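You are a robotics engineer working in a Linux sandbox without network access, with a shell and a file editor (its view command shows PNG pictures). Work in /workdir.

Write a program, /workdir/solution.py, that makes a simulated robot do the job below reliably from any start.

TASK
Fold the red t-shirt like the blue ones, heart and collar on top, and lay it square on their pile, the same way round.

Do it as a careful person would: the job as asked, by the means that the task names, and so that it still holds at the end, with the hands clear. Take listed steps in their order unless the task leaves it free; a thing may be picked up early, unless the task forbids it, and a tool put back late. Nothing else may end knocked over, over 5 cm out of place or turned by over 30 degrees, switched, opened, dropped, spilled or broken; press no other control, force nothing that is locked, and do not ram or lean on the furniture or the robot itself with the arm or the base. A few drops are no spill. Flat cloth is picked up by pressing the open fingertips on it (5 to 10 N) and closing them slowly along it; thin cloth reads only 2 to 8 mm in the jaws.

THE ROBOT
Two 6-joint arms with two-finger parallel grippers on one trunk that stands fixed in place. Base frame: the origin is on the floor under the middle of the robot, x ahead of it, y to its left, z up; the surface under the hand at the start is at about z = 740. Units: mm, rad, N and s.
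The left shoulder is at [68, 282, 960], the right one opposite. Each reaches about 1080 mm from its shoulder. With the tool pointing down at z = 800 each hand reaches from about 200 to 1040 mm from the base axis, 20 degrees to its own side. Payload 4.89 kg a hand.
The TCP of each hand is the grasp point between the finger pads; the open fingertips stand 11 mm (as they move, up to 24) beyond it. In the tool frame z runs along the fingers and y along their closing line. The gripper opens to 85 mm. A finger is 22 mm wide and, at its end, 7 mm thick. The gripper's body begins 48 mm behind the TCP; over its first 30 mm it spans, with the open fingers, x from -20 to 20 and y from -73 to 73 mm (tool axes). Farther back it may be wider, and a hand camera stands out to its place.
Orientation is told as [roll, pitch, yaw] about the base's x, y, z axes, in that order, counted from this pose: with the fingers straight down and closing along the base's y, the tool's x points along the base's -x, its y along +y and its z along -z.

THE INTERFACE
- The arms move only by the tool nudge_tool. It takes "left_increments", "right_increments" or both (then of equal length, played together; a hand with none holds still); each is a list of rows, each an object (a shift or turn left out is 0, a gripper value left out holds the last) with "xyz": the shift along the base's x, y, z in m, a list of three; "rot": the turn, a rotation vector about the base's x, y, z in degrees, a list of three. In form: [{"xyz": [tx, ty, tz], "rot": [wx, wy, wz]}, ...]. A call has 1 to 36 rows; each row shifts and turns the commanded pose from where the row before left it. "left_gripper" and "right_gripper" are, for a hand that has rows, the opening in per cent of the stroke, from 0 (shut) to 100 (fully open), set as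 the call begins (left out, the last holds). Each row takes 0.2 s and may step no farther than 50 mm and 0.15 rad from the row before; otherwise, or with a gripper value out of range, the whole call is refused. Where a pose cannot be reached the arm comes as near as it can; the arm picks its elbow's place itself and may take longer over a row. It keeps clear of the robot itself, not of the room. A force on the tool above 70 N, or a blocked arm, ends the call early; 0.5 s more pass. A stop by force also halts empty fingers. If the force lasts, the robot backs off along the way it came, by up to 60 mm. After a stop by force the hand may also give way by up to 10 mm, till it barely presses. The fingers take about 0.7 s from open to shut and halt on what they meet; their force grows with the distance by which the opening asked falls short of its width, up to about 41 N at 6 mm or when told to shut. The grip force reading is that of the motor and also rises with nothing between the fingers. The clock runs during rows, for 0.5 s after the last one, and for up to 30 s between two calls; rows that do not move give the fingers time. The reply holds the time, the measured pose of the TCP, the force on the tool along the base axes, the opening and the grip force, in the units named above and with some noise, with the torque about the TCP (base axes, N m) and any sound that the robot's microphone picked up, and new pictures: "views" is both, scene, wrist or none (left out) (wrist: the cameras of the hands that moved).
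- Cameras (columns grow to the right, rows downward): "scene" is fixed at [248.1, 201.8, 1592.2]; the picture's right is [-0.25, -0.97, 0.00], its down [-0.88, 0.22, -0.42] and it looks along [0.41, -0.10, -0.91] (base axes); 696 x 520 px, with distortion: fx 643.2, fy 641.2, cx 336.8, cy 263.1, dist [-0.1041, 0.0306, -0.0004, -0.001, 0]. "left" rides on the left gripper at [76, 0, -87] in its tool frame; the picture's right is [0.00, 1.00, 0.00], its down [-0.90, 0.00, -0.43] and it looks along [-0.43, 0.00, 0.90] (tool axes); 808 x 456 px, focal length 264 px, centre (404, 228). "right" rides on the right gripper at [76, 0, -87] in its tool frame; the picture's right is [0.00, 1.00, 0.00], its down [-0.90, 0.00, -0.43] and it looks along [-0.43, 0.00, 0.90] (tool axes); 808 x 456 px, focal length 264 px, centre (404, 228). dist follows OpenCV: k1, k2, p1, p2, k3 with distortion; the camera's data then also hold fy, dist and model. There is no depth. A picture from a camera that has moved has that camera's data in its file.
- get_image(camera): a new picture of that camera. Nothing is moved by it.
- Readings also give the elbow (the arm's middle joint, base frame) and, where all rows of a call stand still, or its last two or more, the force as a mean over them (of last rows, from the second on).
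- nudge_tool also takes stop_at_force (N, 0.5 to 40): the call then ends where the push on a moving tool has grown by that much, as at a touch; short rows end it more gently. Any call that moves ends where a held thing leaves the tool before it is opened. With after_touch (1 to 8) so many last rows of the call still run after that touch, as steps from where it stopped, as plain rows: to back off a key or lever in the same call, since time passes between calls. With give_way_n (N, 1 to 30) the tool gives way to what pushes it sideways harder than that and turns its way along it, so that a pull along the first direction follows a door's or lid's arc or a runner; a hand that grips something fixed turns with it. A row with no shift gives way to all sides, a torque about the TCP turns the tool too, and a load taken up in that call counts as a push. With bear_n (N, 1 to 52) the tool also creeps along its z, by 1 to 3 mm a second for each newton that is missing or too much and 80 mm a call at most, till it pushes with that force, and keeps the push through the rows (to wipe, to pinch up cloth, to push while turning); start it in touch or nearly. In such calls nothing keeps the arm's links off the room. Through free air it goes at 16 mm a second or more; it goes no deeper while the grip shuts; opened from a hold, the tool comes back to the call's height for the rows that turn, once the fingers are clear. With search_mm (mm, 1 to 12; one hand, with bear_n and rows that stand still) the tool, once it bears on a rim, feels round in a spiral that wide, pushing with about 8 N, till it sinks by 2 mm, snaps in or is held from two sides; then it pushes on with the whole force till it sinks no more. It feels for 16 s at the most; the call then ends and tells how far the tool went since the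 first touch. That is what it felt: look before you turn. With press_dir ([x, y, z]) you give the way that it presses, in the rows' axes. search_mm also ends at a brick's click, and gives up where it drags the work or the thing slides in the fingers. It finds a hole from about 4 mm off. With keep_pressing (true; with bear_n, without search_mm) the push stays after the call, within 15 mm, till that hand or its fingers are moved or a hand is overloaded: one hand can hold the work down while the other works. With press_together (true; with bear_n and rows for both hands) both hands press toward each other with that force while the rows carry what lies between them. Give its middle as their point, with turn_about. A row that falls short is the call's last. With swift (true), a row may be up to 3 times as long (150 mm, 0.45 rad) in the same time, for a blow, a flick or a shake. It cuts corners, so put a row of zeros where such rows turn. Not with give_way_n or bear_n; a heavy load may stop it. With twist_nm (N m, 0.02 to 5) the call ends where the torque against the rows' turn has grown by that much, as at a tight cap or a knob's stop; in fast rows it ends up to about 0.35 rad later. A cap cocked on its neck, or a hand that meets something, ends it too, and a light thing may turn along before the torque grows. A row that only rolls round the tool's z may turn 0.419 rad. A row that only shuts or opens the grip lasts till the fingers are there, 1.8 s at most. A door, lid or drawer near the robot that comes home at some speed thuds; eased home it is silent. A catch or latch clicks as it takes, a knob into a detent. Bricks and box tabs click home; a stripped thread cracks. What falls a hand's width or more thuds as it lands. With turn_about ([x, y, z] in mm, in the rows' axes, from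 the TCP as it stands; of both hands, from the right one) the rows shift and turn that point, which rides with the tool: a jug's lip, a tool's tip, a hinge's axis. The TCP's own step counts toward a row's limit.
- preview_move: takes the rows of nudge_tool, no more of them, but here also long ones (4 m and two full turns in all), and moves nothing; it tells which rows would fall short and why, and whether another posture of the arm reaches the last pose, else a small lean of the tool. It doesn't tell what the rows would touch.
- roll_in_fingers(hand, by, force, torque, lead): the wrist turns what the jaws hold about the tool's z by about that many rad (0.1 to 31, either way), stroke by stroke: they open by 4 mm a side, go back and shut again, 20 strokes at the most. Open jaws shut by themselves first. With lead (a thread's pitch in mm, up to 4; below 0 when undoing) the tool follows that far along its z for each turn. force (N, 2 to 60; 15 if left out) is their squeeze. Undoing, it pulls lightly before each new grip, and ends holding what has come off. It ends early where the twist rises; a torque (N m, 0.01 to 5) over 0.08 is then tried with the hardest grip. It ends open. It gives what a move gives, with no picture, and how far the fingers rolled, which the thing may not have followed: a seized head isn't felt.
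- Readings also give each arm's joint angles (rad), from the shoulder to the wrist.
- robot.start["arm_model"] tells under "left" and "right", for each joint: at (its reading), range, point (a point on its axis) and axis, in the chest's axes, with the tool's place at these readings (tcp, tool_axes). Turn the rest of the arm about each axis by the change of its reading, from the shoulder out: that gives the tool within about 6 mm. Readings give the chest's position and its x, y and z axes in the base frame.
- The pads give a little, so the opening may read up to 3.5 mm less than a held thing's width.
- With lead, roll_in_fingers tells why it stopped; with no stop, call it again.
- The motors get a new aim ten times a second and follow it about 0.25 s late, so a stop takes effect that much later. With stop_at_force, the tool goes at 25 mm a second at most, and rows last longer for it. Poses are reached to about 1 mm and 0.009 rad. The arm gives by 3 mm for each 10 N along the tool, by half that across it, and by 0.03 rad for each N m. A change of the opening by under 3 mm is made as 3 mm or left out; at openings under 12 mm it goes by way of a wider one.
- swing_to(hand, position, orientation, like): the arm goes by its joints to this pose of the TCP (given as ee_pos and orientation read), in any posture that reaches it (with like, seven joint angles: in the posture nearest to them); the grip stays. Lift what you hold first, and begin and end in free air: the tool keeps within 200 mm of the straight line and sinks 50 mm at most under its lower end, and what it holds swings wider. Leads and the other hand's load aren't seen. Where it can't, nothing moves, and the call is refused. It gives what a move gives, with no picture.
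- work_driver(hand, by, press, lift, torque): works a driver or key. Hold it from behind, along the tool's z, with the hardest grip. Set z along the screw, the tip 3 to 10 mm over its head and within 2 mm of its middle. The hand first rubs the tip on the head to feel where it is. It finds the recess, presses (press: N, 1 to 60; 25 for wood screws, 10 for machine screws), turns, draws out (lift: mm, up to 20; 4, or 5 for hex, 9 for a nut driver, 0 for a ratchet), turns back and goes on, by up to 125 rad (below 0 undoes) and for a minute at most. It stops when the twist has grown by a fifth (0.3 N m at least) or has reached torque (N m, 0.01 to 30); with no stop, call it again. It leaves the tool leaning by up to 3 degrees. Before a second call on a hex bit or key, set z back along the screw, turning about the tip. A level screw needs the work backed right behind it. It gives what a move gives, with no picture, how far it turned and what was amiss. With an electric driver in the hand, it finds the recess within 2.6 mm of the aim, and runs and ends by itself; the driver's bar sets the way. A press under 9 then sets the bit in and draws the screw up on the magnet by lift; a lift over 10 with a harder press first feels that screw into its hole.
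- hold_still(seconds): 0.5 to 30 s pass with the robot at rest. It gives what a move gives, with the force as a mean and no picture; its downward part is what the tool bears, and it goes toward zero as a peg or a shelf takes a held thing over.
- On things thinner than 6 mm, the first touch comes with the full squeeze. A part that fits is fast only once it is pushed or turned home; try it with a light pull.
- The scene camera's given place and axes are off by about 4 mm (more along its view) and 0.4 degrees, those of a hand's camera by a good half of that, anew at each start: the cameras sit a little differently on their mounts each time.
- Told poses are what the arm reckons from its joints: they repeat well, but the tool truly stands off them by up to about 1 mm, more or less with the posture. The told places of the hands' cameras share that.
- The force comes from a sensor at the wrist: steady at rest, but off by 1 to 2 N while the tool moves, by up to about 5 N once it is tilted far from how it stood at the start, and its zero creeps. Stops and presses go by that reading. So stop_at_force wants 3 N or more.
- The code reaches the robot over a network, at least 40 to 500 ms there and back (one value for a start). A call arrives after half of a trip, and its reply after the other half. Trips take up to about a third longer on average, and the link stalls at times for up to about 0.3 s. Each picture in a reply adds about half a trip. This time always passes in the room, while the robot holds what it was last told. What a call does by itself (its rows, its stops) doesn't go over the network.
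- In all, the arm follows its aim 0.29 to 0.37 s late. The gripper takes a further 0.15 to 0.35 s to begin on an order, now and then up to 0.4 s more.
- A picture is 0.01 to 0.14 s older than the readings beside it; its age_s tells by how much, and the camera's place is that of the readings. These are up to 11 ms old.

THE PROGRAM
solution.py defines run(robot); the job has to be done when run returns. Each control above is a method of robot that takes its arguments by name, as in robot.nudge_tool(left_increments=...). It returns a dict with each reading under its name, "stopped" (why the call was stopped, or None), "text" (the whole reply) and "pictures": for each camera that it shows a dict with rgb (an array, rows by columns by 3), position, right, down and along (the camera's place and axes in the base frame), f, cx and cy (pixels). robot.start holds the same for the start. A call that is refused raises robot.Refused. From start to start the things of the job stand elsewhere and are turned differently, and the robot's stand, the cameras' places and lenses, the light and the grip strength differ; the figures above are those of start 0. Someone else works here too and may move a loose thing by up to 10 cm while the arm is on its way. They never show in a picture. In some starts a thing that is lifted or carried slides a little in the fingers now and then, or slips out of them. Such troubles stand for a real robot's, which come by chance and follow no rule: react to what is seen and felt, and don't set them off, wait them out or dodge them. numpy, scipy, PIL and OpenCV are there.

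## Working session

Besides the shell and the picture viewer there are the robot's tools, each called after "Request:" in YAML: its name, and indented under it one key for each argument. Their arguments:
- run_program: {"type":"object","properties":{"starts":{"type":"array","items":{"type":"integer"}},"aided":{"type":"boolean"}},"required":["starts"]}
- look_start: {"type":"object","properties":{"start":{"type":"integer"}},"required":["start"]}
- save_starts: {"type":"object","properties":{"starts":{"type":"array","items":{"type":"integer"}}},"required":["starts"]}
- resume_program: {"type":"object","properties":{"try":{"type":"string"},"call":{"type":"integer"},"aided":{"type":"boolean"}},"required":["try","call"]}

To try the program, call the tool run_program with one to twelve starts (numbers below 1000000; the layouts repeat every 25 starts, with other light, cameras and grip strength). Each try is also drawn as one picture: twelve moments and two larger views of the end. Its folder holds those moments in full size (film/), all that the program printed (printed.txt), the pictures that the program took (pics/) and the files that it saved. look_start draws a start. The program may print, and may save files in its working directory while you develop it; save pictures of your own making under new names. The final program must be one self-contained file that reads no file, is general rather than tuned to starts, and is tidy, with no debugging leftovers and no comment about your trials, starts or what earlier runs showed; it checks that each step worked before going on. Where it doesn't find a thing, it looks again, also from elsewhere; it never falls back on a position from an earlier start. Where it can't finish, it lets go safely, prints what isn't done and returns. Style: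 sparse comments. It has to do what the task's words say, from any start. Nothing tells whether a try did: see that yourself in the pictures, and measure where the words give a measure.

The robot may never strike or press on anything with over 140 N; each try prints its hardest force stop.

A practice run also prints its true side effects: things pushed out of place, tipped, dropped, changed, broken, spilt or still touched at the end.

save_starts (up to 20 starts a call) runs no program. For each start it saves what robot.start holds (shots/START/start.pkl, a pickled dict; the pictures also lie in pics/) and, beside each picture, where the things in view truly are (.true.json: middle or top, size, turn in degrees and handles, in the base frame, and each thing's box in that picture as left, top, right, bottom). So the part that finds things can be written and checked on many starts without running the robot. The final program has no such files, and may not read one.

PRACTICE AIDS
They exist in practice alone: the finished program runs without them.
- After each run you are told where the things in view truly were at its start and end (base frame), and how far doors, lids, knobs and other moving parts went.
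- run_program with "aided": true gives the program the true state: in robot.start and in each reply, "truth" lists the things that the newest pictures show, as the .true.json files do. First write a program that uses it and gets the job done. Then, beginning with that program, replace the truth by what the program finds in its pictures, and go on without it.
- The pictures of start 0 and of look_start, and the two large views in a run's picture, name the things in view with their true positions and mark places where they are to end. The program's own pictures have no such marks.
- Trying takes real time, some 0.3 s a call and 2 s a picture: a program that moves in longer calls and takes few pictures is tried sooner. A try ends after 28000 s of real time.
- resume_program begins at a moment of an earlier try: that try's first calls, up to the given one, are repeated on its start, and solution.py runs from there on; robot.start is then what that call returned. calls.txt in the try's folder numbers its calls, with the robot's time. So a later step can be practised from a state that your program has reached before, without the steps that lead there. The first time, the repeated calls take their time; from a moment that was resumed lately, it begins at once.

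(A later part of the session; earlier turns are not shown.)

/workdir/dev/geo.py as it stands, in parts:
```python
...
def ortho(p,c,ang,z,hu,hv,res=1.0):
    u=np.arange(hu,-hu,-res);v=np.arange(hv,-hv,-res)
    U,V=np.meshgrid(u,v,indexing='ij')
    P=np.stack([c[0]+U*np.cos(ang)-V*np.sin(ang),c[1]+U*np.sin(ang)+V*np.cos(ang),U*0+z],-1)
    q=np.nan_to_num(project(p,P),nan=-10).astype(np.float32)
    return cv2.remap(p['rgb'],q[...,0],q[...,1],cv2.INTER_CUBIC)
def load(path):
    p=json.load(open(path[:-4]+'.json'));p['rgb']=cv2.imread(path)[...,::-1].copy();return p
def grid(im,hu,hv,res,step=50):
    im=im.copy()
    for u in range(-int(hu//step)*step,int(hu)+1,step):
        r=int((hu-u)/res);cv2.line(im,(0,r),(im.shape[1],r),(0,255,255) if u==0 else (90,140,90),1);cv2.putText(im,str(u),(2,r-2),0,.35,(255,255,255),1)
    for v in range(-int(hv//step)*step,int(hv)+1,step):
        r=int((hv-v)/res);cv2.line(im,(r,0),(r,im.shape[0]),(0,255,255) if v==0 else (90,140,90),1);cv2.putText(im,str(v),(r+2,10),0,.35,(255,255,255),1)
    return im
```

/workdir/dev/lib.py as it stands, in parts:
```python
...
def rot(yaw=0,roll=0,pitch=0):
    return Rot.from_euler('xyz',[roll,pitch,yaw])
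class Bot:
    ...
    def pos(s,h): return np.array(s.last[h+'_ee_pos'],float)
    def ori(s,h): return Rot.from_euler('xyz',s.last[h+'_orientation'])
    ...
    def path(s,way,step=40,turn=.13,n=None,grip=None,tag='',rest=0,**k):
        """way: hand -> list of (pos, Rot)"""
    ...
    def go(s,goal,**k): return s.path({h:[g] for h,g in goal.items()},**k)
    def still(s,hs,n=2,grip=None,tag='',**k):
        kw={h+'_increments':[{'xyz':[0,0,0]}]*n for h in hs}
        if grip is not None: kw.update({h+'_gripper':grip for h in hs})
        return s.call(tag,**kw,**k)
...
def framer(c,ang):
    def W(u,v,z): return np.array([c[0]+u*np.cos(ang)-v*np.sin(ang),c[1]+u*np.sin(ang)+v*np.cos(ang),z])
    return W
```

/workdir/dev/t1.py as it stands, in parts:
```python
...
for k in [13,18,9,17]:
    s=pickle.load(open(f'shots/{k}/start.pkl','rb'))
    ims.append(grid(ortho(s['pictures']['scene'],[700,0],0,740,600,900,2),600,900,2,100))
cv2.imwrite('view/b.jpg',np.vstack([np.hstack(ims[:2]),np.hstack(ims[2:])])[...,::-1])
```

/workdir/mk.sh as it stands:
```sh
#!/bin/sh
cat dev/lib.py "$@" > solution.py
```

View /workdir/runs/004_start18/film.png

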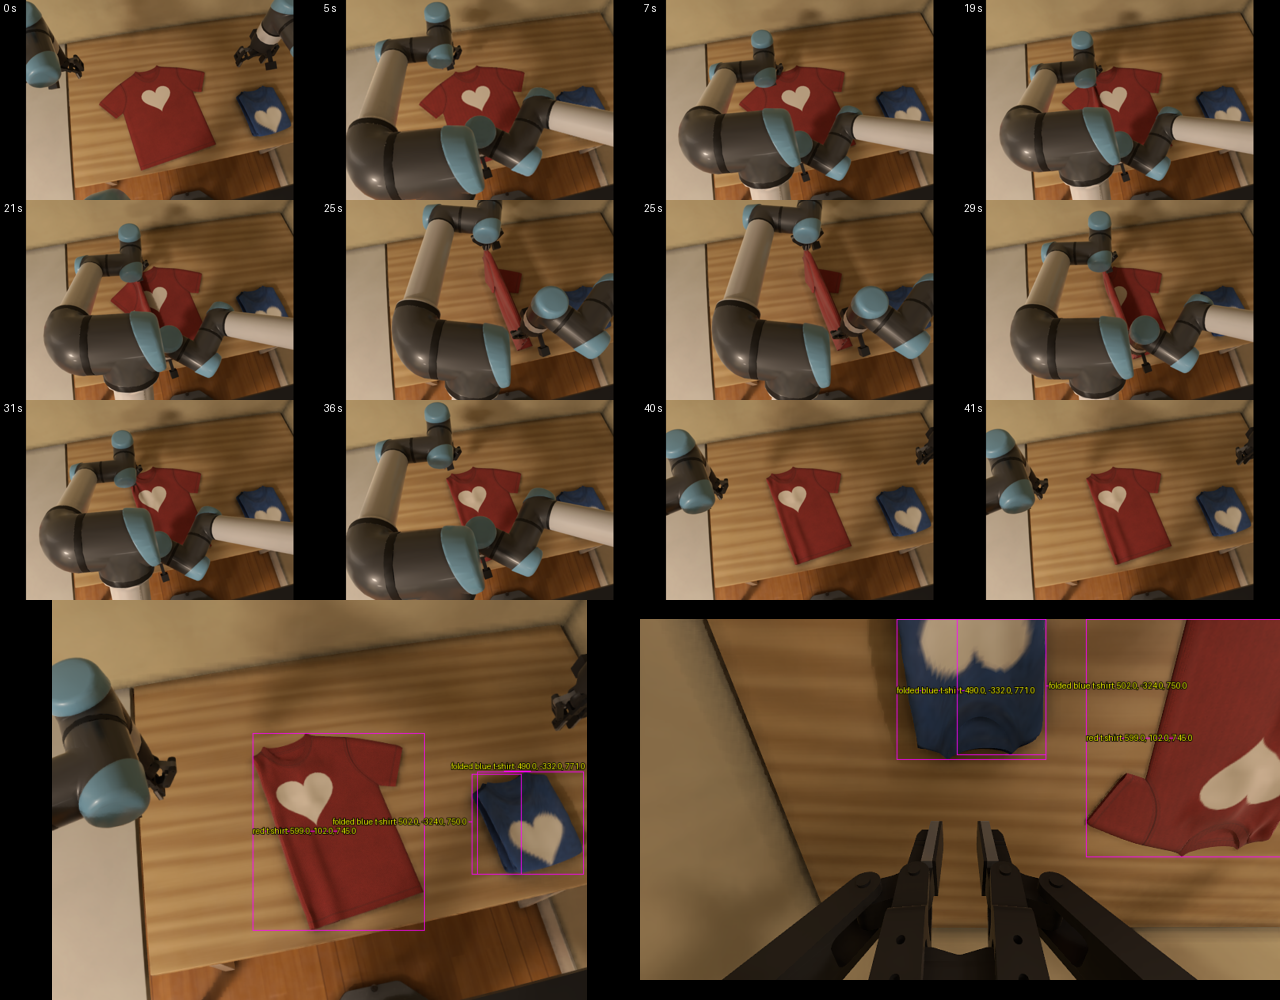

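```bash
cd /workdir; cat > dev/sheet.py <<'E'
import sys,cv2,numpy as np,glob
run=glob.glob(f'runs/{sys.argv[1]}_*')[0]; cols=int(sys.argv[2]); w=int(sys.argv[3]); names=sys.argv[4:]
ims=[]
for n in names:
    for f in sorted(glob.glob(f'{run}/pics/{n}*.png')+glob.glob(f'{run}/{n}*.png')+glob.glob(f'{run}/{n}*.jpg')):
        if f.endswith('film.png'): continue
        im=cv2.imread(f); im=cv2.resize(im,(w,int(w*im.shape[0]/im.shape[1])),interpolation=cv2.INTER_AREA)
        im=np.clip(255*(im/255.)**.75,0,255).astype(np.uint8)
        cv2.putText(im,f.split('/')[-1][:-4],(5,15),0,.5,(0,255,0),1); ims.append(im)
rows=[]
for i in range(0,len(ims),cols):
    r=ims[i:i+cols]; h=max(a.shape[0] for a in r)
    r=[np.pad(a,((0,h-a.shape[0]),(0,0),(0,0))) for a in r]
    r=np.hstack(r); rows.append(np.pad(r,((0,0),(0,cols*w-r.shape[1]),(0,0))))
cv2.imwrite('view/s.jpg',np.vstack(rows),[1,85])
E
python3 dev/sheet.py 004 3 600 00[6-9]_[lr] 01[013]_[lr] 014_s; ls runs/004_start18/pics | tr '\n' ' ' | head -c 300
```

```text
000_left.json 000_left.png 000_right.json 000_right.png 000_scene.json 000_scene.png 004_left.json 004_left.png 004_right.json 004_right.png 004_scene.json 004_scene.png 006_left.json 006_left.png 006_right.json 006_right.png 007_left.json 007_left.png 007_right.json 007_right.png 007_scene.json 007
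```

View /workdir/view/s.jpg

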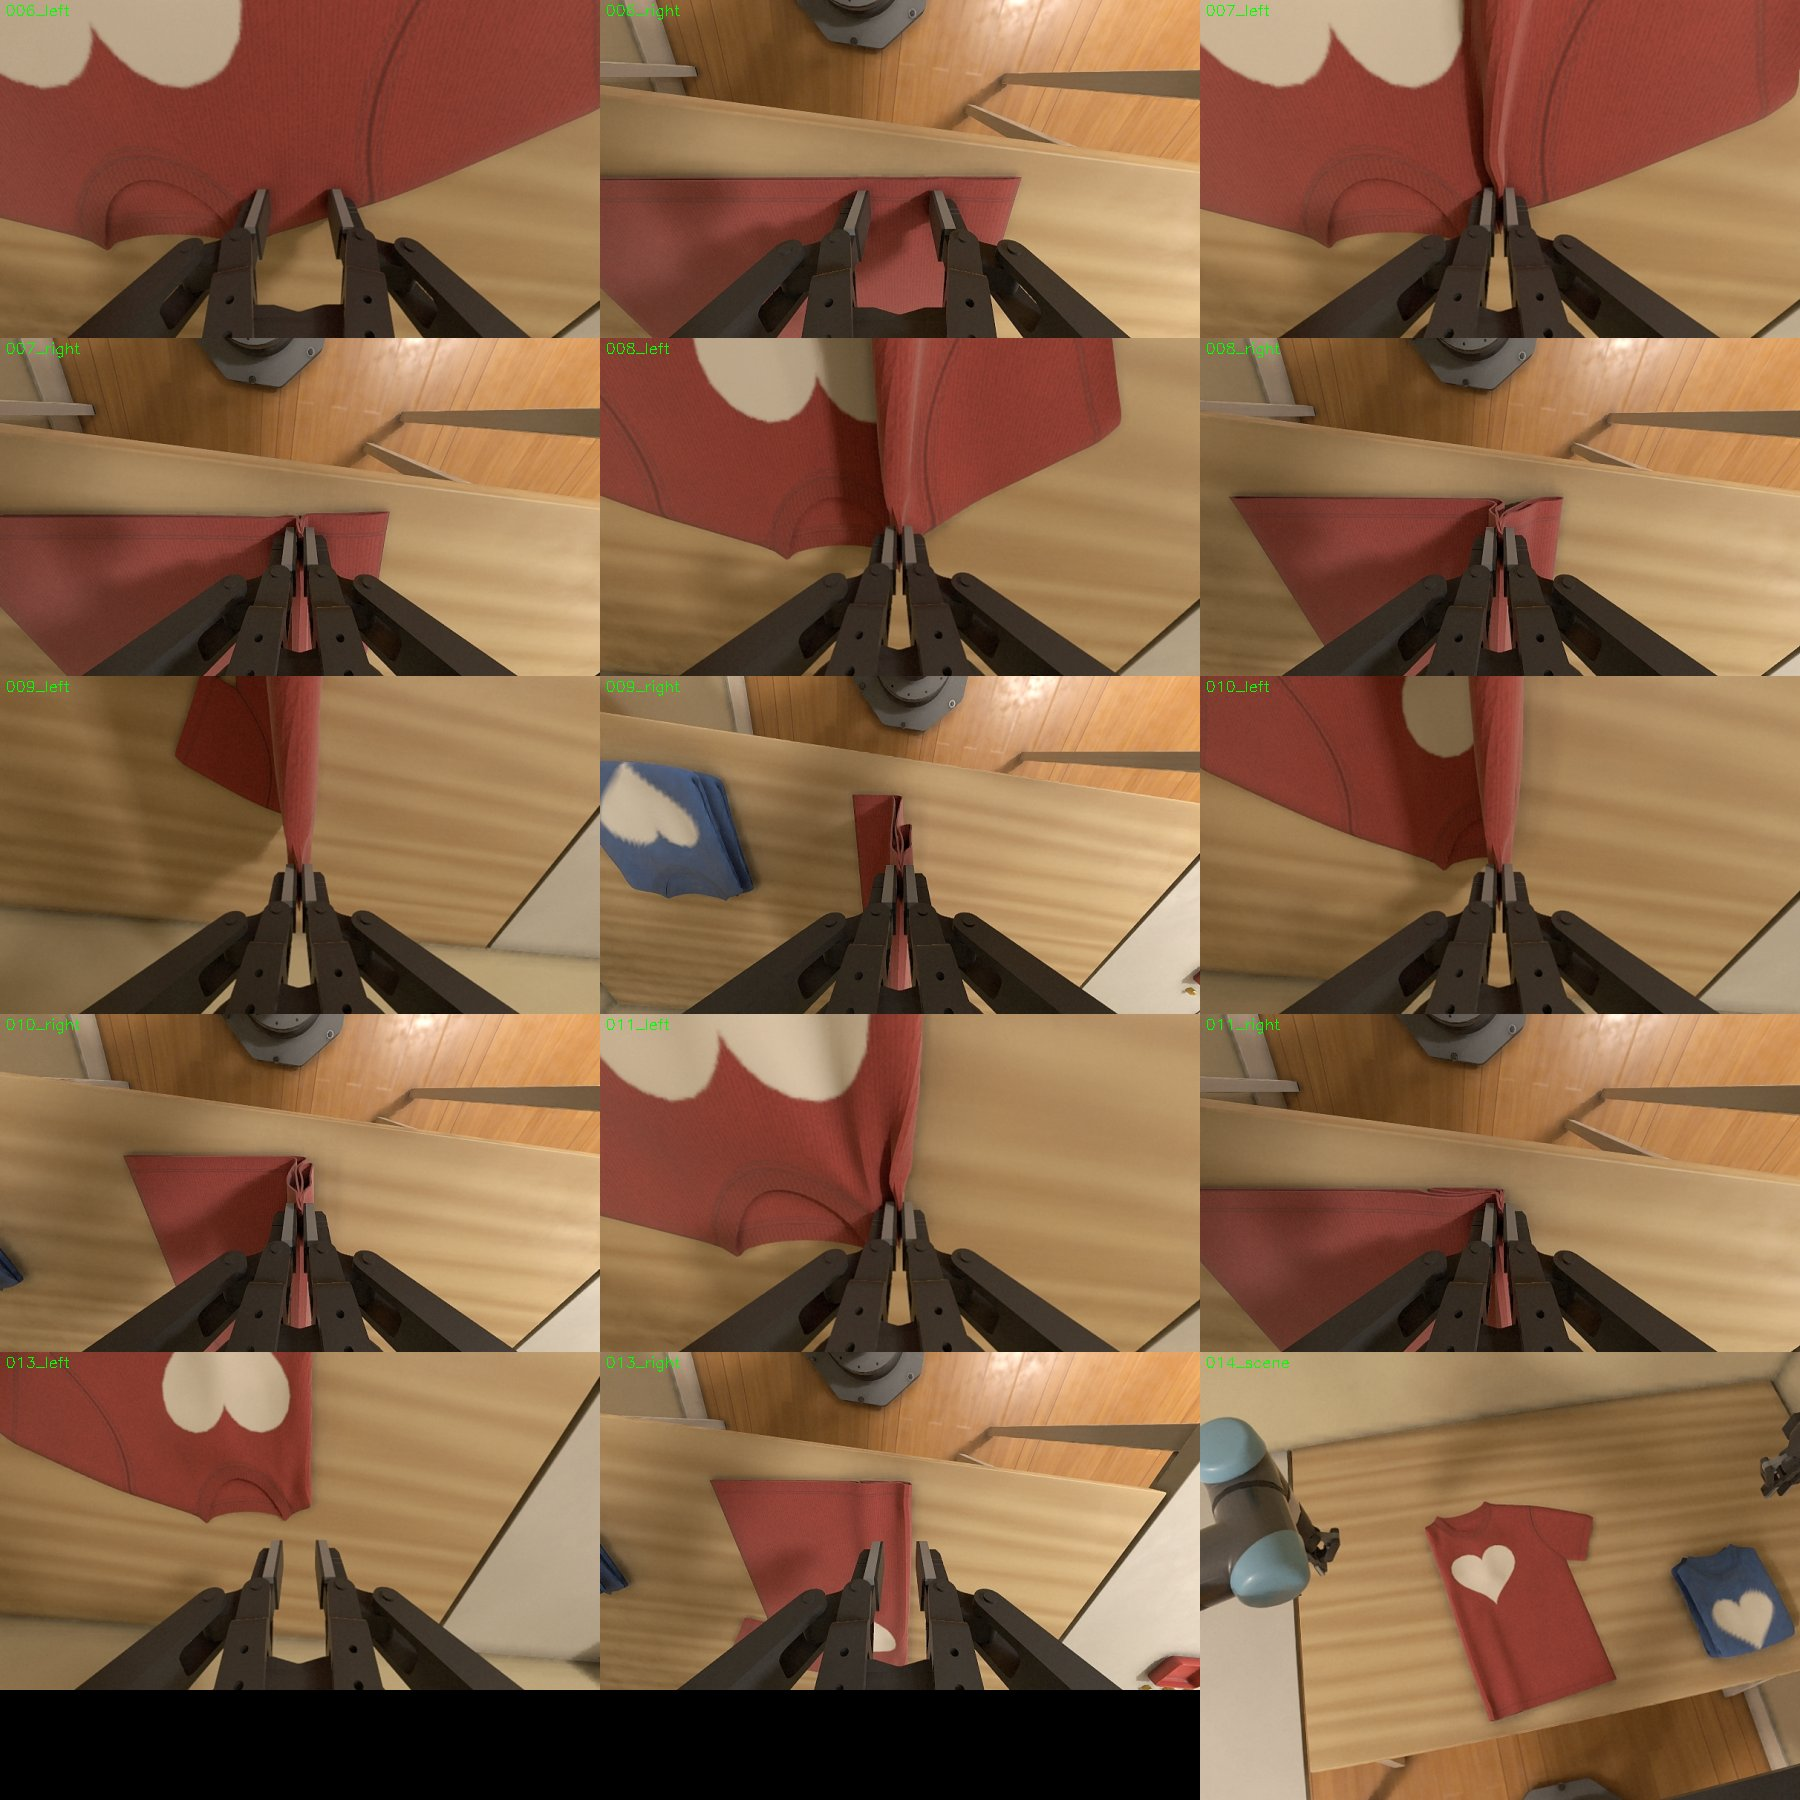

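```bash
cd /workdir; cat > dev/e2.py <<'E'
def pinch(b,hs,tag):
    b.still(hs,8,bear_n=7,tag=tag+' bear')
    return b.still(hs,3,grip=0,bear_n=7,tag=tag+' close',views='wrist')
def show(b):
    print([t for t in b.truth if t['name'].startswith('red')])
def run(robot):
    b=Bot(robot)
    ang=0.1340; c=np.array([591,114.])+19*np.array([-np.sin(ang),np.cos(ang)]); W=framer(c,ang); R=rot(ang)
    U={'right':180,'left':-208}; v=-92
    b.go({h:(W(U[h],v,900),R) for h in H},grip=40,tag='over')
    r=b.go({h:(W(U[h],v,769),R) for h in H},tag='above')
    pinch(b,H,'p2')
    r=b.path({h:[(W(U[h],v+30,805),R),(W(U[h],55,934),R)] for h in H},step=20,tag='lift',views='both',rest=2)
    r=b.path({h:[(W(U[h],v-15,790),R),(W(U[h],v-25,769),R)] for h in H},step=15,tag='down',views='wrist',rest=1)
    r=b.still(H,2,grip=30,tag='open')
    r=b.go({h:(W(U[h],v-25,900),R) for h in H},step=30,tag='up')
    r=b.go({'left':([600,420,1000],rot()),'right':([600,-350,1000],rot())},tag='away',views='both')
    show(b)
    t=[t for t in b.truth if t['name'].startswith('red')][0]
    n=np.array(t['neck'][:2]); c=n-208*np.array([np.cos(ang),np.sin(ang)]); W=framer(c,ang)
    V={'left':70,'right':-70}; Rr={'left':rot(ang-np.pi/2),'right':rot(ang+np.pi/2)}
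    r=b.go({h:(W(-2,V[h]*2,900),Rr[h]) for h in H},grip=50,tag='over',views='wrist')
    r=b.go({h:(W(-2,V[h],776),Rr[h]) for h in H},tag='above',views='scene')
    print(r['text'])
    pinch(b,H,'p3')
    r=b.path({h:[(W(20,V[h],830),Rr[h]),(W(150,V[h],1000),Rr[h])] for h in H},step=20,tag='lift',views='both',rest=2)
    r=b.path({h:[(W(-80,V[h],800),Rr[h]),(W(-100,V[h],772),Rr[h])] for h in H},step=15,tag='down',views='wrist',rest=1)
    r=b.still(H,2,grip=40,tag='open')
    r=b.go({h:(W(-100,V[h]*1.5,900),Rr[h]) for h in H},step=30,tag='up',views='wrist')
    r=b.go({'left':([600,420,1000],rot()),'right':([600,-350,1000],rot())},tag='away',views='both')
    show(b)
E
./mk.sh dev/e2.py
```

```text
(no output)
```

Request:
resume_program:
  try: "004_start18"
  call: 13
  aided: true

```text
start 18: the program ran to its end; ended at 100 s after 18 calls; force stops 0; side effects: none; picture: runs/005_start18/film.png
truly, at the start (base frame, mm): red t-shirt middle [597.0, 115.0, 742.0], its own corners (two of the hem, then the upper outer ends) [[346.0, 249.0, 742.0], [390.0, -81.0, 742.0], [744.0, -120.0, 743.0], [677.0, 380.0, 743.0]], the middle of its top edge [798.0, 142.0, 742.0], 100% lying open; folded blue t-shirt middle [490.0, -332.0, 771.0], turned -85.0 degrees; folded blue t-shirt middle [502.0, -324.0, 750.0], turned -87.0 degrees
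truly, at the end (base frame, mm): red t-shirt middle [575.0, 100.0, 753.0], its own corners (two of the hem, then the upper outer ends) [[668.0, 199.0, 749.0], [676.0, 56.0, 762.0], [615.0, 108.0, 744.0], [599.0, 125.0, 745.0]], the middle of its top edge [683.0, 104.0, 745.0], 30% lying open; folded blue t-shirt middle [490.0, -332.0, 771.0], turned -85.0 degrees; folded blue t-shirt middle [502.0, -324.0, 750.0], turned -87.0 degrees; broken wheel middle [538.0, 780.0, 748.0], turned 90.0 degrees
_orientation: [0.002, 0.004, -1.441]
left_contact_force: [1.1, 0.4, 0.3]
left_ft_torque: [-0.06, 0.14, 0.03]
left_grip_width: 42.4
left_finger_force: 0.0
left_joint angles: [0.227, 0.538, 0.0, 1.93, 2.468, 1.574, -1.215]
left_elbow: [270.9, 364.1, 1325.1]
right_ee_pos: [596.6, 25.4, 776.4]
right_orientation: [-0.003, 0.005, 1.7]
right_contact_force: [0.5, -0.5, 0.5]
right_ft_torque: [0.09, 0.06, 0.01]
right_grip_width: 42.4
right_finger_force: 0.1
right_joint angles: [0.501, 0.74, 0.0, 1.539, 2.281, 1.578, -1.199]
right_elbow: [308.0, -276.0, 1273.9]
left joints allow a turn about the tool's z of: [1.745, -4.189]
right joints allow a turn about the tool's z of: [4.189, -1.745]
chest position: [0.2, 0.0, 959.9]
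chest axes: [[1.0, 0.0, -0.0001], [0.0, 1.0, 0.0], [0.0001, 0.0, 1.0]]
[p3 bear] t=77.6 real=205 stop=None 
     l [577.8, 164.2, 766.4] o[0.003, 0.002, -1.441] F[0.4, 0.9, 5.8] w42.8 f0.4 
     r [596.7, 25.2, 766.3] o[-0.003, 0.005, 1.7] F[-1.3, -1.6, 7.1] w42.4 f0.9
[p3 close] t=80.4 real=233 stop=None 
     l [578.0, 163.9, 768.8] o[0.002, 0.0, -1.44] F[1.9, 0.7, 6.9] w6.4 f20.5 
     r [596.8, 25.8, 768.6] o[-0.005, -0.004, 1.702] F[-0.8, 1.0, 6.5] w6.0 f26.8
[lift] t=84.9 real=293 stop=None 
     l [727.5, 184.8, 997.1] o[-0.002, 0.0, -1.44] F[0.6, -0.1, 0.1] w6.4 f20.1 
     r [745.7, 45.0, 996.6] o[-0.002, 0.005, 1.702] F[0.0, 0.2, -0.3] w6.0 f26.3
[down] t=91.0 real=399 stop=None 
     l [481.4, 150.6, 774.1] o[0.007, 0.0, -1.433] F[3.1, 0.6, 5.7] w6.4 f20.3 
     r [500.7, 13.7, 774.3] o[0.002, 0.0, 1.709] F[1.7, -0.5, 5.8] w6.0 f27.1
[open] t=93.8 real=454 stop=None 
     l [481.9, 150.8, 775.2] o[0.01, -0.001, -1.433] F[1.4, 0.4, 0.0] w34.5 f0.1 
     r [500.8, 14.1, 775.5] o[-0.002, 0.0, 1.708] F[0.0, -0.4, 0.0] w34.1 f0.0
[up] t=95.6 real=479 stop=None 
     l [474.9, 186.2, 896.7] o[-0.003, 0.0, -1.44] F[0.8, 1.1, -0.6] w34.5 f0.0 
     r [502.8, -22.4, 895.6] o[0.005, 0.003, 1.711] F[0.4, 0.5, -0.7] w34.1 f0.0
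[away] t=99.4 real=489 stop=None 
     l [599.9, 420.2, 1000.4] o[-0.007, 0.0, 0.005] F[0.7, 0.4, -0.1] w34.5 f0.1 
     r [599.5, -350.3, 1000.8] o[0.005, 0.0, -0.005] F[0.3, 0.1, -0.2] w34.1 f0.0
[{'name': 'red t-shirt', 'centre': [575.0, 100.0, 753.0], 'corners': [[470.0, 183.0, 757.0], [491.0, -10.0, 759.0], [682.0, 13.0, 785.0], [654.0, 218.0, 746.0]], 'top_z': 787.0, 'own_corners': [[668.0, 199.0, 749.0], [676.0, 56.0, 762.0], [615.0, 108.0, 744.0], [599.0, 125.0, 745.0]], 'lies_open': 0.3, 'neck': [683.0, 104.0, 745.0]}]
```

```bash
cd /workdir; grep -A2 '^\[' runs/005_start18/printed.txt | cut -c1-420 | head -34; ls runs/005_start18/pics/*.png | xargs -n1 basename | tr '\n' ' '; python3 dev/sheet.py 005 4 480 0
```

```text
[over] t=44.6 real=2 stop=None 
     l [395.5, 14.0, 899.4] o[0.0, 0.0, 0.127] F[1.1, 0.9, 0.1] w34.5 f0.1 
     r [780.0, 65.9, 900.0] o[-0.005, -0.005, 0.131] F[0.3, 0.2, 0.1] w34.1 f0.1
[above] t=47.1 real=8 stop=None 
     l [394.6, 13.7, 768.7] o[0.0, 0.0, 0.136] F[1.0, 0.8, 0.3] w34.5 f0.0 
     r [778.4, 65.8, 769.0] o[-0.004, 0.002, 0.133] F[0.1, -0.1, -0.7] w34.1 f0.0
[p2 bear] t=49.5 real=20 stop=None 
     l [394.7, 13.7, 765.5] o[0.0, 0.0, 0.136] F[0.0, 1.8, 8.2] w34.5 f0.7 
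     r [778.7, 66.3, 765.2] o[-0.002, 0.002, 0.133] F[-1.4, -0.7, 7.0] w34.5 f0.4
[p2 close] t=55.7 real=75 stop=None 
     l [395.1, 13.5, 766.7] o[-0.002, 0.0, 0.134] F[2.3, 1.4, 6.8] w3.6 f35.7 
     r [779.4, 66.5, 766.3] o[0.002, 0.002, 0.135] F[-1.3, -0.6, 7.0] w6.0 f3.1
[lift] t=58.5 real=107 stop=None 
     l [380.2, 121.8, 888.3] o[-0.001, 0.004, 0.136] F[0.8, 0.2, 0.0] w3.6 f35.7 
     r [764.5, 159.5, 872.4] o[0.003, 0.002, 0.135] F[0.9, -0.2, 0.5] w3.2 f36.0
[down] t=62.3 real=151 stop=None 
     l [398.1, -11.4, 770.2] o[0.002, -0.004, 0.134] F[0.4, 0.8, 3.1] w3.6 f35.7 
     r [782.4, 40.1, 770.3] o[0.0, -0.005, 0.134] F[-0.8, 0.5, 2.2] w3.2 f36.3
[open] t=64.3 real=167 stop=None 
     l [398.2, -11.9, 769.7] o[0.002, -0.004, 0.134] F[1.0, -0.1, 1.4] w25.6 f0.1 
     r [782.1, 40.0, 769.3] o[0.0, -0.005, 0.134] F[0.3, -0.2, 0.2] w25.2 f0.0
[up] t=66.1 real=176 stop=None 
     l [398.1, -10.4, 899.8] o[0.0, 0.0, 0.134] F[1.1, 0.3, -0.4] w25.6 f0.0 
     r [783.2, 41.3, 899.6] o[-0.004, 0.002, 0.135] F[0.1, -0.1, -1.2] w25.2 f0.0
[away] t=69.5 real=180 stop=None 
     l [599.3, 419.4, 999.7] o[0.002, -0.002, 0.005] F[0.0, 0.2, -0.5] w25.6 f0.0 
     r [599.8, -349.8, 1000.0] o[0.003, -0.003, -0.005] F[-0.1, 0.2, -0.2] w25.2 f0.1
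[{'name': 'red t-shirt', 'centre': [598.0, 100.0, 747.0], 'corners': [[359.0, 163.0, 748.0], [385.0, -22.0, 747.0], [801.0, 38.0, 755.0], [767.0, 225.0, 750.0]], 'top_z': 765.0, 'own_corners': [[364.0, 117.0, 742.0], [376.0, 32.0, 742.0], [711.0, 51.0, 741.0], [703.0, 101.0, 741.0]], 'lies_open': 0.56, 'neck': [795.0, 123.0, 742.0]}]
[over] t=73.3 real=183 stop=None 
     l [568.2, 233.7, 900.0] o[-0.003, 0.003, -1.435] F[0.5, 0.4, 0.3] w42.4 f0.2 
     r [605.5, -43.3, 900.5] o[0.002, 0.0, 1.708] F[0.5, -0.4, -0.1] w42.4 f0.0
[above] t=75.1 real=188 stop=None 
     l [577.9, 163.9, 776.4] o[0.002, 0.004, -1.441] F[1.1, 0.4, 0.3] w42.4 f0.0 
     r [596.6, 25.4, 776.4] o[-0.003, 0.005, 1.7] F[0.5, -0.5, 0.5] w42.4 f0.1
019_left.png 019_right.png 019_scene.png 024_left.png 024_right.png 026_left.png 026_right.png 026_scene.png 027_left.png 027_right.png 031_left.png 031_right.png 031_scene.png 032_left.png 032_right.png 033_scene.png 035_left.png 035_right.png 037_left.png 037_right.png 037_scene.png 038_left.png 038_right.png 041_left.png 041_right.png 042_left.png 042_right.png 042_scene.png 
```

View /workdir/view/s.jpg

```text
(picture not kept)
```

```bash
cd /workdir; cat > dev/orth.py <<'E'
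import sys,glob;sys.path.insert(0,'dev')
from geo import *
run=glob.glob(f'runs/{sys.argv[1]}_*')[0]
ims=[]
for a in sys.argv[2:]:
    n,x,y,ang,z=a.split(',')
    p=load(f'{run}/pics/{n}.png')
    im=ortho(p,[float(x),float(y)],np.radians(float(ang)),float(z),260,160,.65)
    im=np.clip(255*(im/255.*1.3)**.8,0,255).astype(np.uint8)
    ims.append(grid(im,260,160,.65))
cv2.imwrite('view/a.jpg',np.hstack(ims)[...,::-1],[1,88])
E
python3 dev/orth.py 005 019_scene,591,133,7.7,745 031_scene,589,95,7.7,748 042_scene,570,100,7.7,755
cat > dev/e3.py <<'E'
def pv(b,goal):
    kw={h+'_increments':[{'xyz':((g[0]-b.pos(h))/1000).tolist(),'rot':np.degrees((g[1]*b.ori(h).inv()).as_rotvec()).tolist()}] for h,g in goal.items()}
    t=time.time(); r=b.r.preview_move(**kw); print({k:v for k,v in r.items() if k!='truth'},time.time()-t)
def run(robot):
    b=Bot(robot)
    ang=0.1340; c=np.array([591,114.])+19*np.array([-np.sin(ang),np.cos(ang)]); W=framer(c,ang); R=rot(ang)
    U={'right':180,'left':-208}; v=-92
    b.go({h:(W(U[h],v,830),R) for h in H},grip=40,tag='over')
    pv(b,{h:(W(U[h],55,934),R) for h in H})
    r=b.path({h:[(W(U[h],55,934),R)] for h in H},step=20,tag='lift',rest=2)
    print(r['text'])
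    pv(b,{'left':(np.array([700,-400,900]),R)})
    pv(b,{'right':(np.array([900,-600,1000]),R)})
E
./mk.sh dev/e3.py
```

```text
(no output)
```

View /workdir/view/a.jpg

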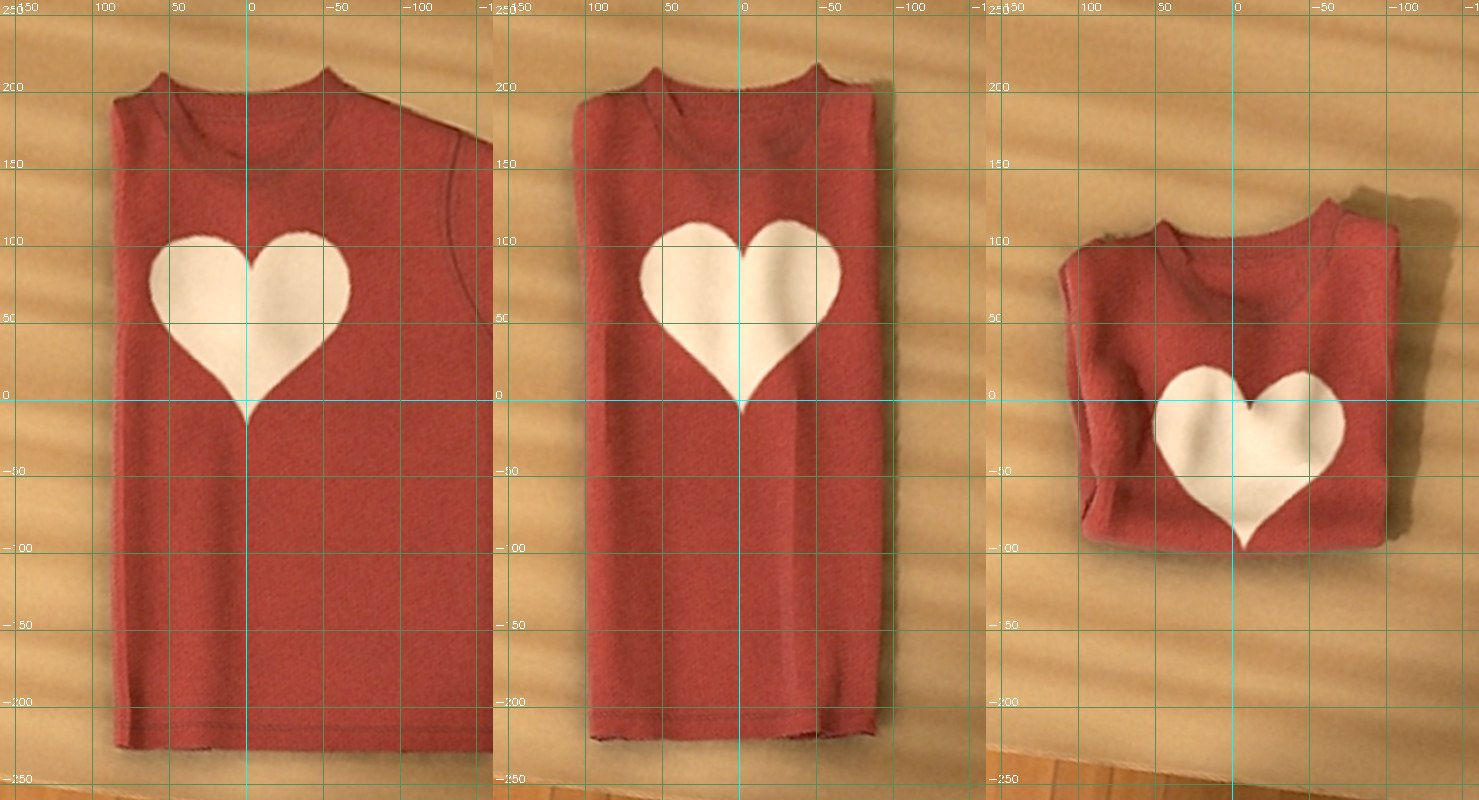

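Request:
run_program:
  starts: [18]
  aided: true

```text
start 18: the program ran to its end; ended at 6 s after 5 calls; force stops 0; side effects: none; picture: runs/006_start18/film.png
truly, at the start (base frame, mm): red t-shirt middle [597.0, 115.0, 742.0], its own corners (two of the hem, then the upper outer ends) [[346.0, 249.0, 742.0], [390.0, -81.0, 742.0], [744.0, -120.0, 743.0], [677.0, 380.0, 743.0]], the middle of its top edge [798.0, 142.0, 742.0], 100% lying open; folded blue t-shirt middle [490.0, -332.0, 771.0], turned -85.0 degrees; folded blue t-shirt middle [502.0, -324.0, 750.0], turned -87.0 degrees
truly, at the end (base frame, mm): red t-shirt middle [597.0, 115.0, 742.0], its own corners (two of the hem, then the upper outer ends) [[346.0, 249.0, 742.0], [390.0, -81.0, 742.0], [744.0, -120.0, 743.0], [677.0, 380.0, 743.0]], the middle of its top edge [798.0, 142.0, 742.0], 100% lying open
[over] t=3.6 real=2 stop=None 
     l [393.5, 13.5, 829.9] o[0.003, 0.0, 0.131] F[0.6, 0.6, 0.0] w34.1 f0.1 
     r [779.0, 66.5, 829.9] o[-0.003, 0.004, 0.131] F[0.1, -0.7, -0.3] w33.5 f0.1
{'stopped': None, 'text': 'right hand would fall short: row 1 (row 1: joint 3 at its end (1 is at the shoulder); short by 69.0 mm and 0.0 rad; no clear posture reaches the last pose from here; it does with the tool turned by [0.419, -0.314, 0.0] rad about the base axes)', 'right hand would fall short': 'row 1 (row 1: joint 3 at its end (1 is at the shoulder); short by 69.0 mm and 0.0 rad; no clear posture reaches the last pose from here; it does with the tool turned by [0.419, -0.314, 0.0] rad about the base axes)', 'pictures': {}} 0.2939608097076416
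[lift] t=5.9 real=4 stop=None 
     l [380.9, 115.9, 903.1] o[-0.007, -0.002, 0.14] F[0.9, -0.2, -0.1] w34.1 f0.2 
     r [767.0, 152.3, 891.8] o[0.007, -0.005, 0.14] F[0.2, -0.2, -0.4] w33.5 f0.1
t: 5.9
left_ee_pos: [380.9, 115.9, 903.1]
left_orientation: [-0.007, -0.002, 0.14]
left_contact_force: [0.9, -0.2, -0.1]
left_ft_torque: [0.03, 0.1, -0.01]
left_grip_width: 34.1
left_finger_force: 0.2
left_joint angles: [0.447, 0.023, 0.0, 2.208, 2.236, 1.566, 0.586]
left_elbow: [66.2, 410.0, 1385.0]
right_ee_pos: [767.0, 152.3, 891.8]
right_orientation: [0.007, -0.005, 0.14]
right_contact_force: [0.2, -0.2, -0.4]
right_ft_torque: [0.04, 0.03, 0.0]
right_grip_width: 33.5
right_finger_force: 0.1
right_joint angles: [0.532, 1.318, 0.0, 0.082, 1.408, 1.567, 0.391]
right_elbow: [411.1, -205.1, 1067.0]
right hand out of reach, approached as far as the arm can: row 7 (row 7: joint 3 at its end (1 is at the shoulder); short by 19.0 mm and 0.0 rad)
left joints allow a turn about the tool's z of: [3.491, -2.443]
right joints allow a turn about the tool's z of: [2.618, -3.316]
chest position: [0.1, 0.0, 959.9]
chest axes: [[1.0, 0.0001, 0.0], [-0.0001, 1.0, 0.0], [0.0, 0.0, 1.0]]
{'stopped': None, 'text': 'left hand would fall short: row 1 (row 1: the arm would meet the other arm; short by 452.0 mm and 0.0 rad; no clear posture reaches the last pose from here)', 'left hand would fall short': 'row 1 (row 1: the arm would meet the other arm; short by 452.0 mm and 0.0 rad; no clear posture reaches the last pose from here)', 'pictures': {}} 1.2039682865142822
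{'stopped': None, 'text': 'every row is in reach', 'every row is in reach': '', 'pictures': {}} 0.2112424373626709
```

```bash
cd /workdir; cat > dev/t2.py <<'E'
import sys;sys.path.insert(0,'dev')
from geo import *
ims=[]
for k in range(25):
    s=pickle.load(open(f'shots/{k}/start.pkl','rb'))
    o=[ortho(s['pictures'][c],[720,-50],0,740,500,750,4) for c in ['scene','left','right']]
    im=o[0].copy()
    for a in o[1:]:
        m=(im.sum(2)<1); im[m]=a[m]
    im=np.clip(255*(im/255.*1.2)**.8,0,255).astype(np.uint8)
    for x in range(300,1201,100):
        r=int((1220-x)/4);cv2.line(im,(0,r),(8,r),(0,255,0),1)
        if x in(400,1100):cv2.line(im,(0,r),(400,r),(0,255,0),1)
    for y in (400,0,-700):
        r=int((700-y)/4);cv2.line(im,(r,0),(r,250),(0,255,0),1)
    cv2.putText(im,str(k),(10,20),0,.6,(255,255,0),2)
    ims.append(im)
cv2.imwrite('view/b.jpg',np.vstack([np.hstack(ims[i*5:i*5+5]) for i in range(5)])[...,::-1],[1,85])
E
python3 dev/t2.py
```

```text
(no output)
```

View /workdir/view/b.jpg

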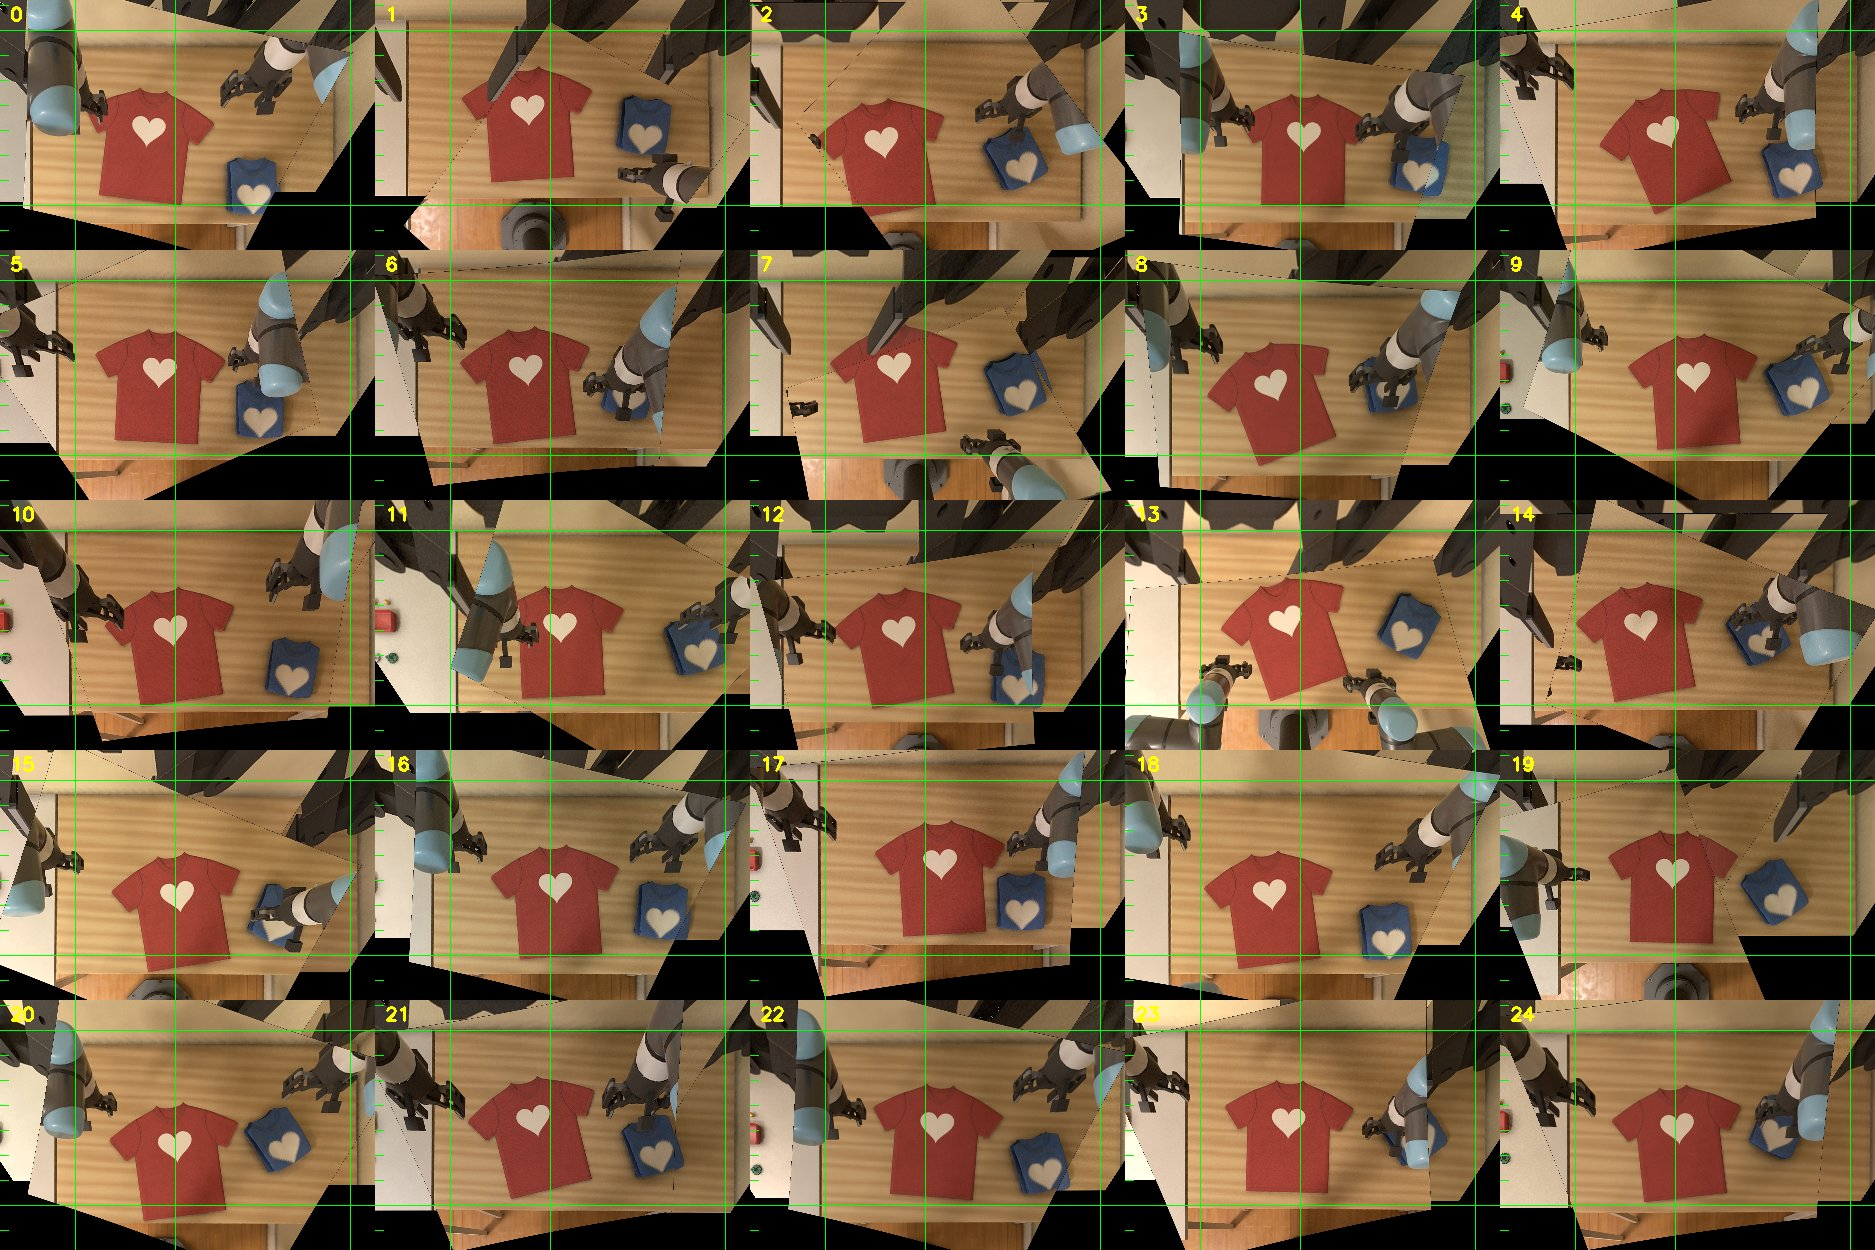

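```bash
cd /workdir; cat > dev/crop.py <<'E'
import sys,cv2,numpy as np,glob
run=glob.glob(f'runs/{sys.argv[1]}_*')[0]; cols=int(sys.argv[2]); w=int(sys.argv[3]); ims=[]
for a in sys.argv[4:]:
    n,x,y,s=a.split(',');x,y,s=int(x),int(y),int(s)
    im=cv2.imread(f'{run}/pics/{n}.png' if '/' not in n else f'{run}/{n}.png'); im=np.pad(im,((s,s),(s,s),(0,0)))[y+s//2:y+s//2+s,x+s//2:x+s//2+s]
    im=cv2.resize(im,(w,w),interpolation=cv2.INTER_CUBIC); im=np.clip(255*(im/255.*1.3)**.8,0,255).astype(np.uint8)
    cv2.putText(im,n,(5,15),0,.5,(0,255,0),1); ims.append(im)
while len(ims)%cols: ims.append(ims[0]*0)
cv2.imwrite('view/s.jpg',np.vstack([np.hstack(ims[i:i+cols]) for i in range(0,len(ims),cols)]),[1,85])
E
python3 dev/crop.py 005 3 500 037_left,404,200,180 037_right,404,200,180 037_scene,330,160,180 041_left,430,230,260 042_left,130,140,260 042_right,740,150,220
```

```text
(no output)
```

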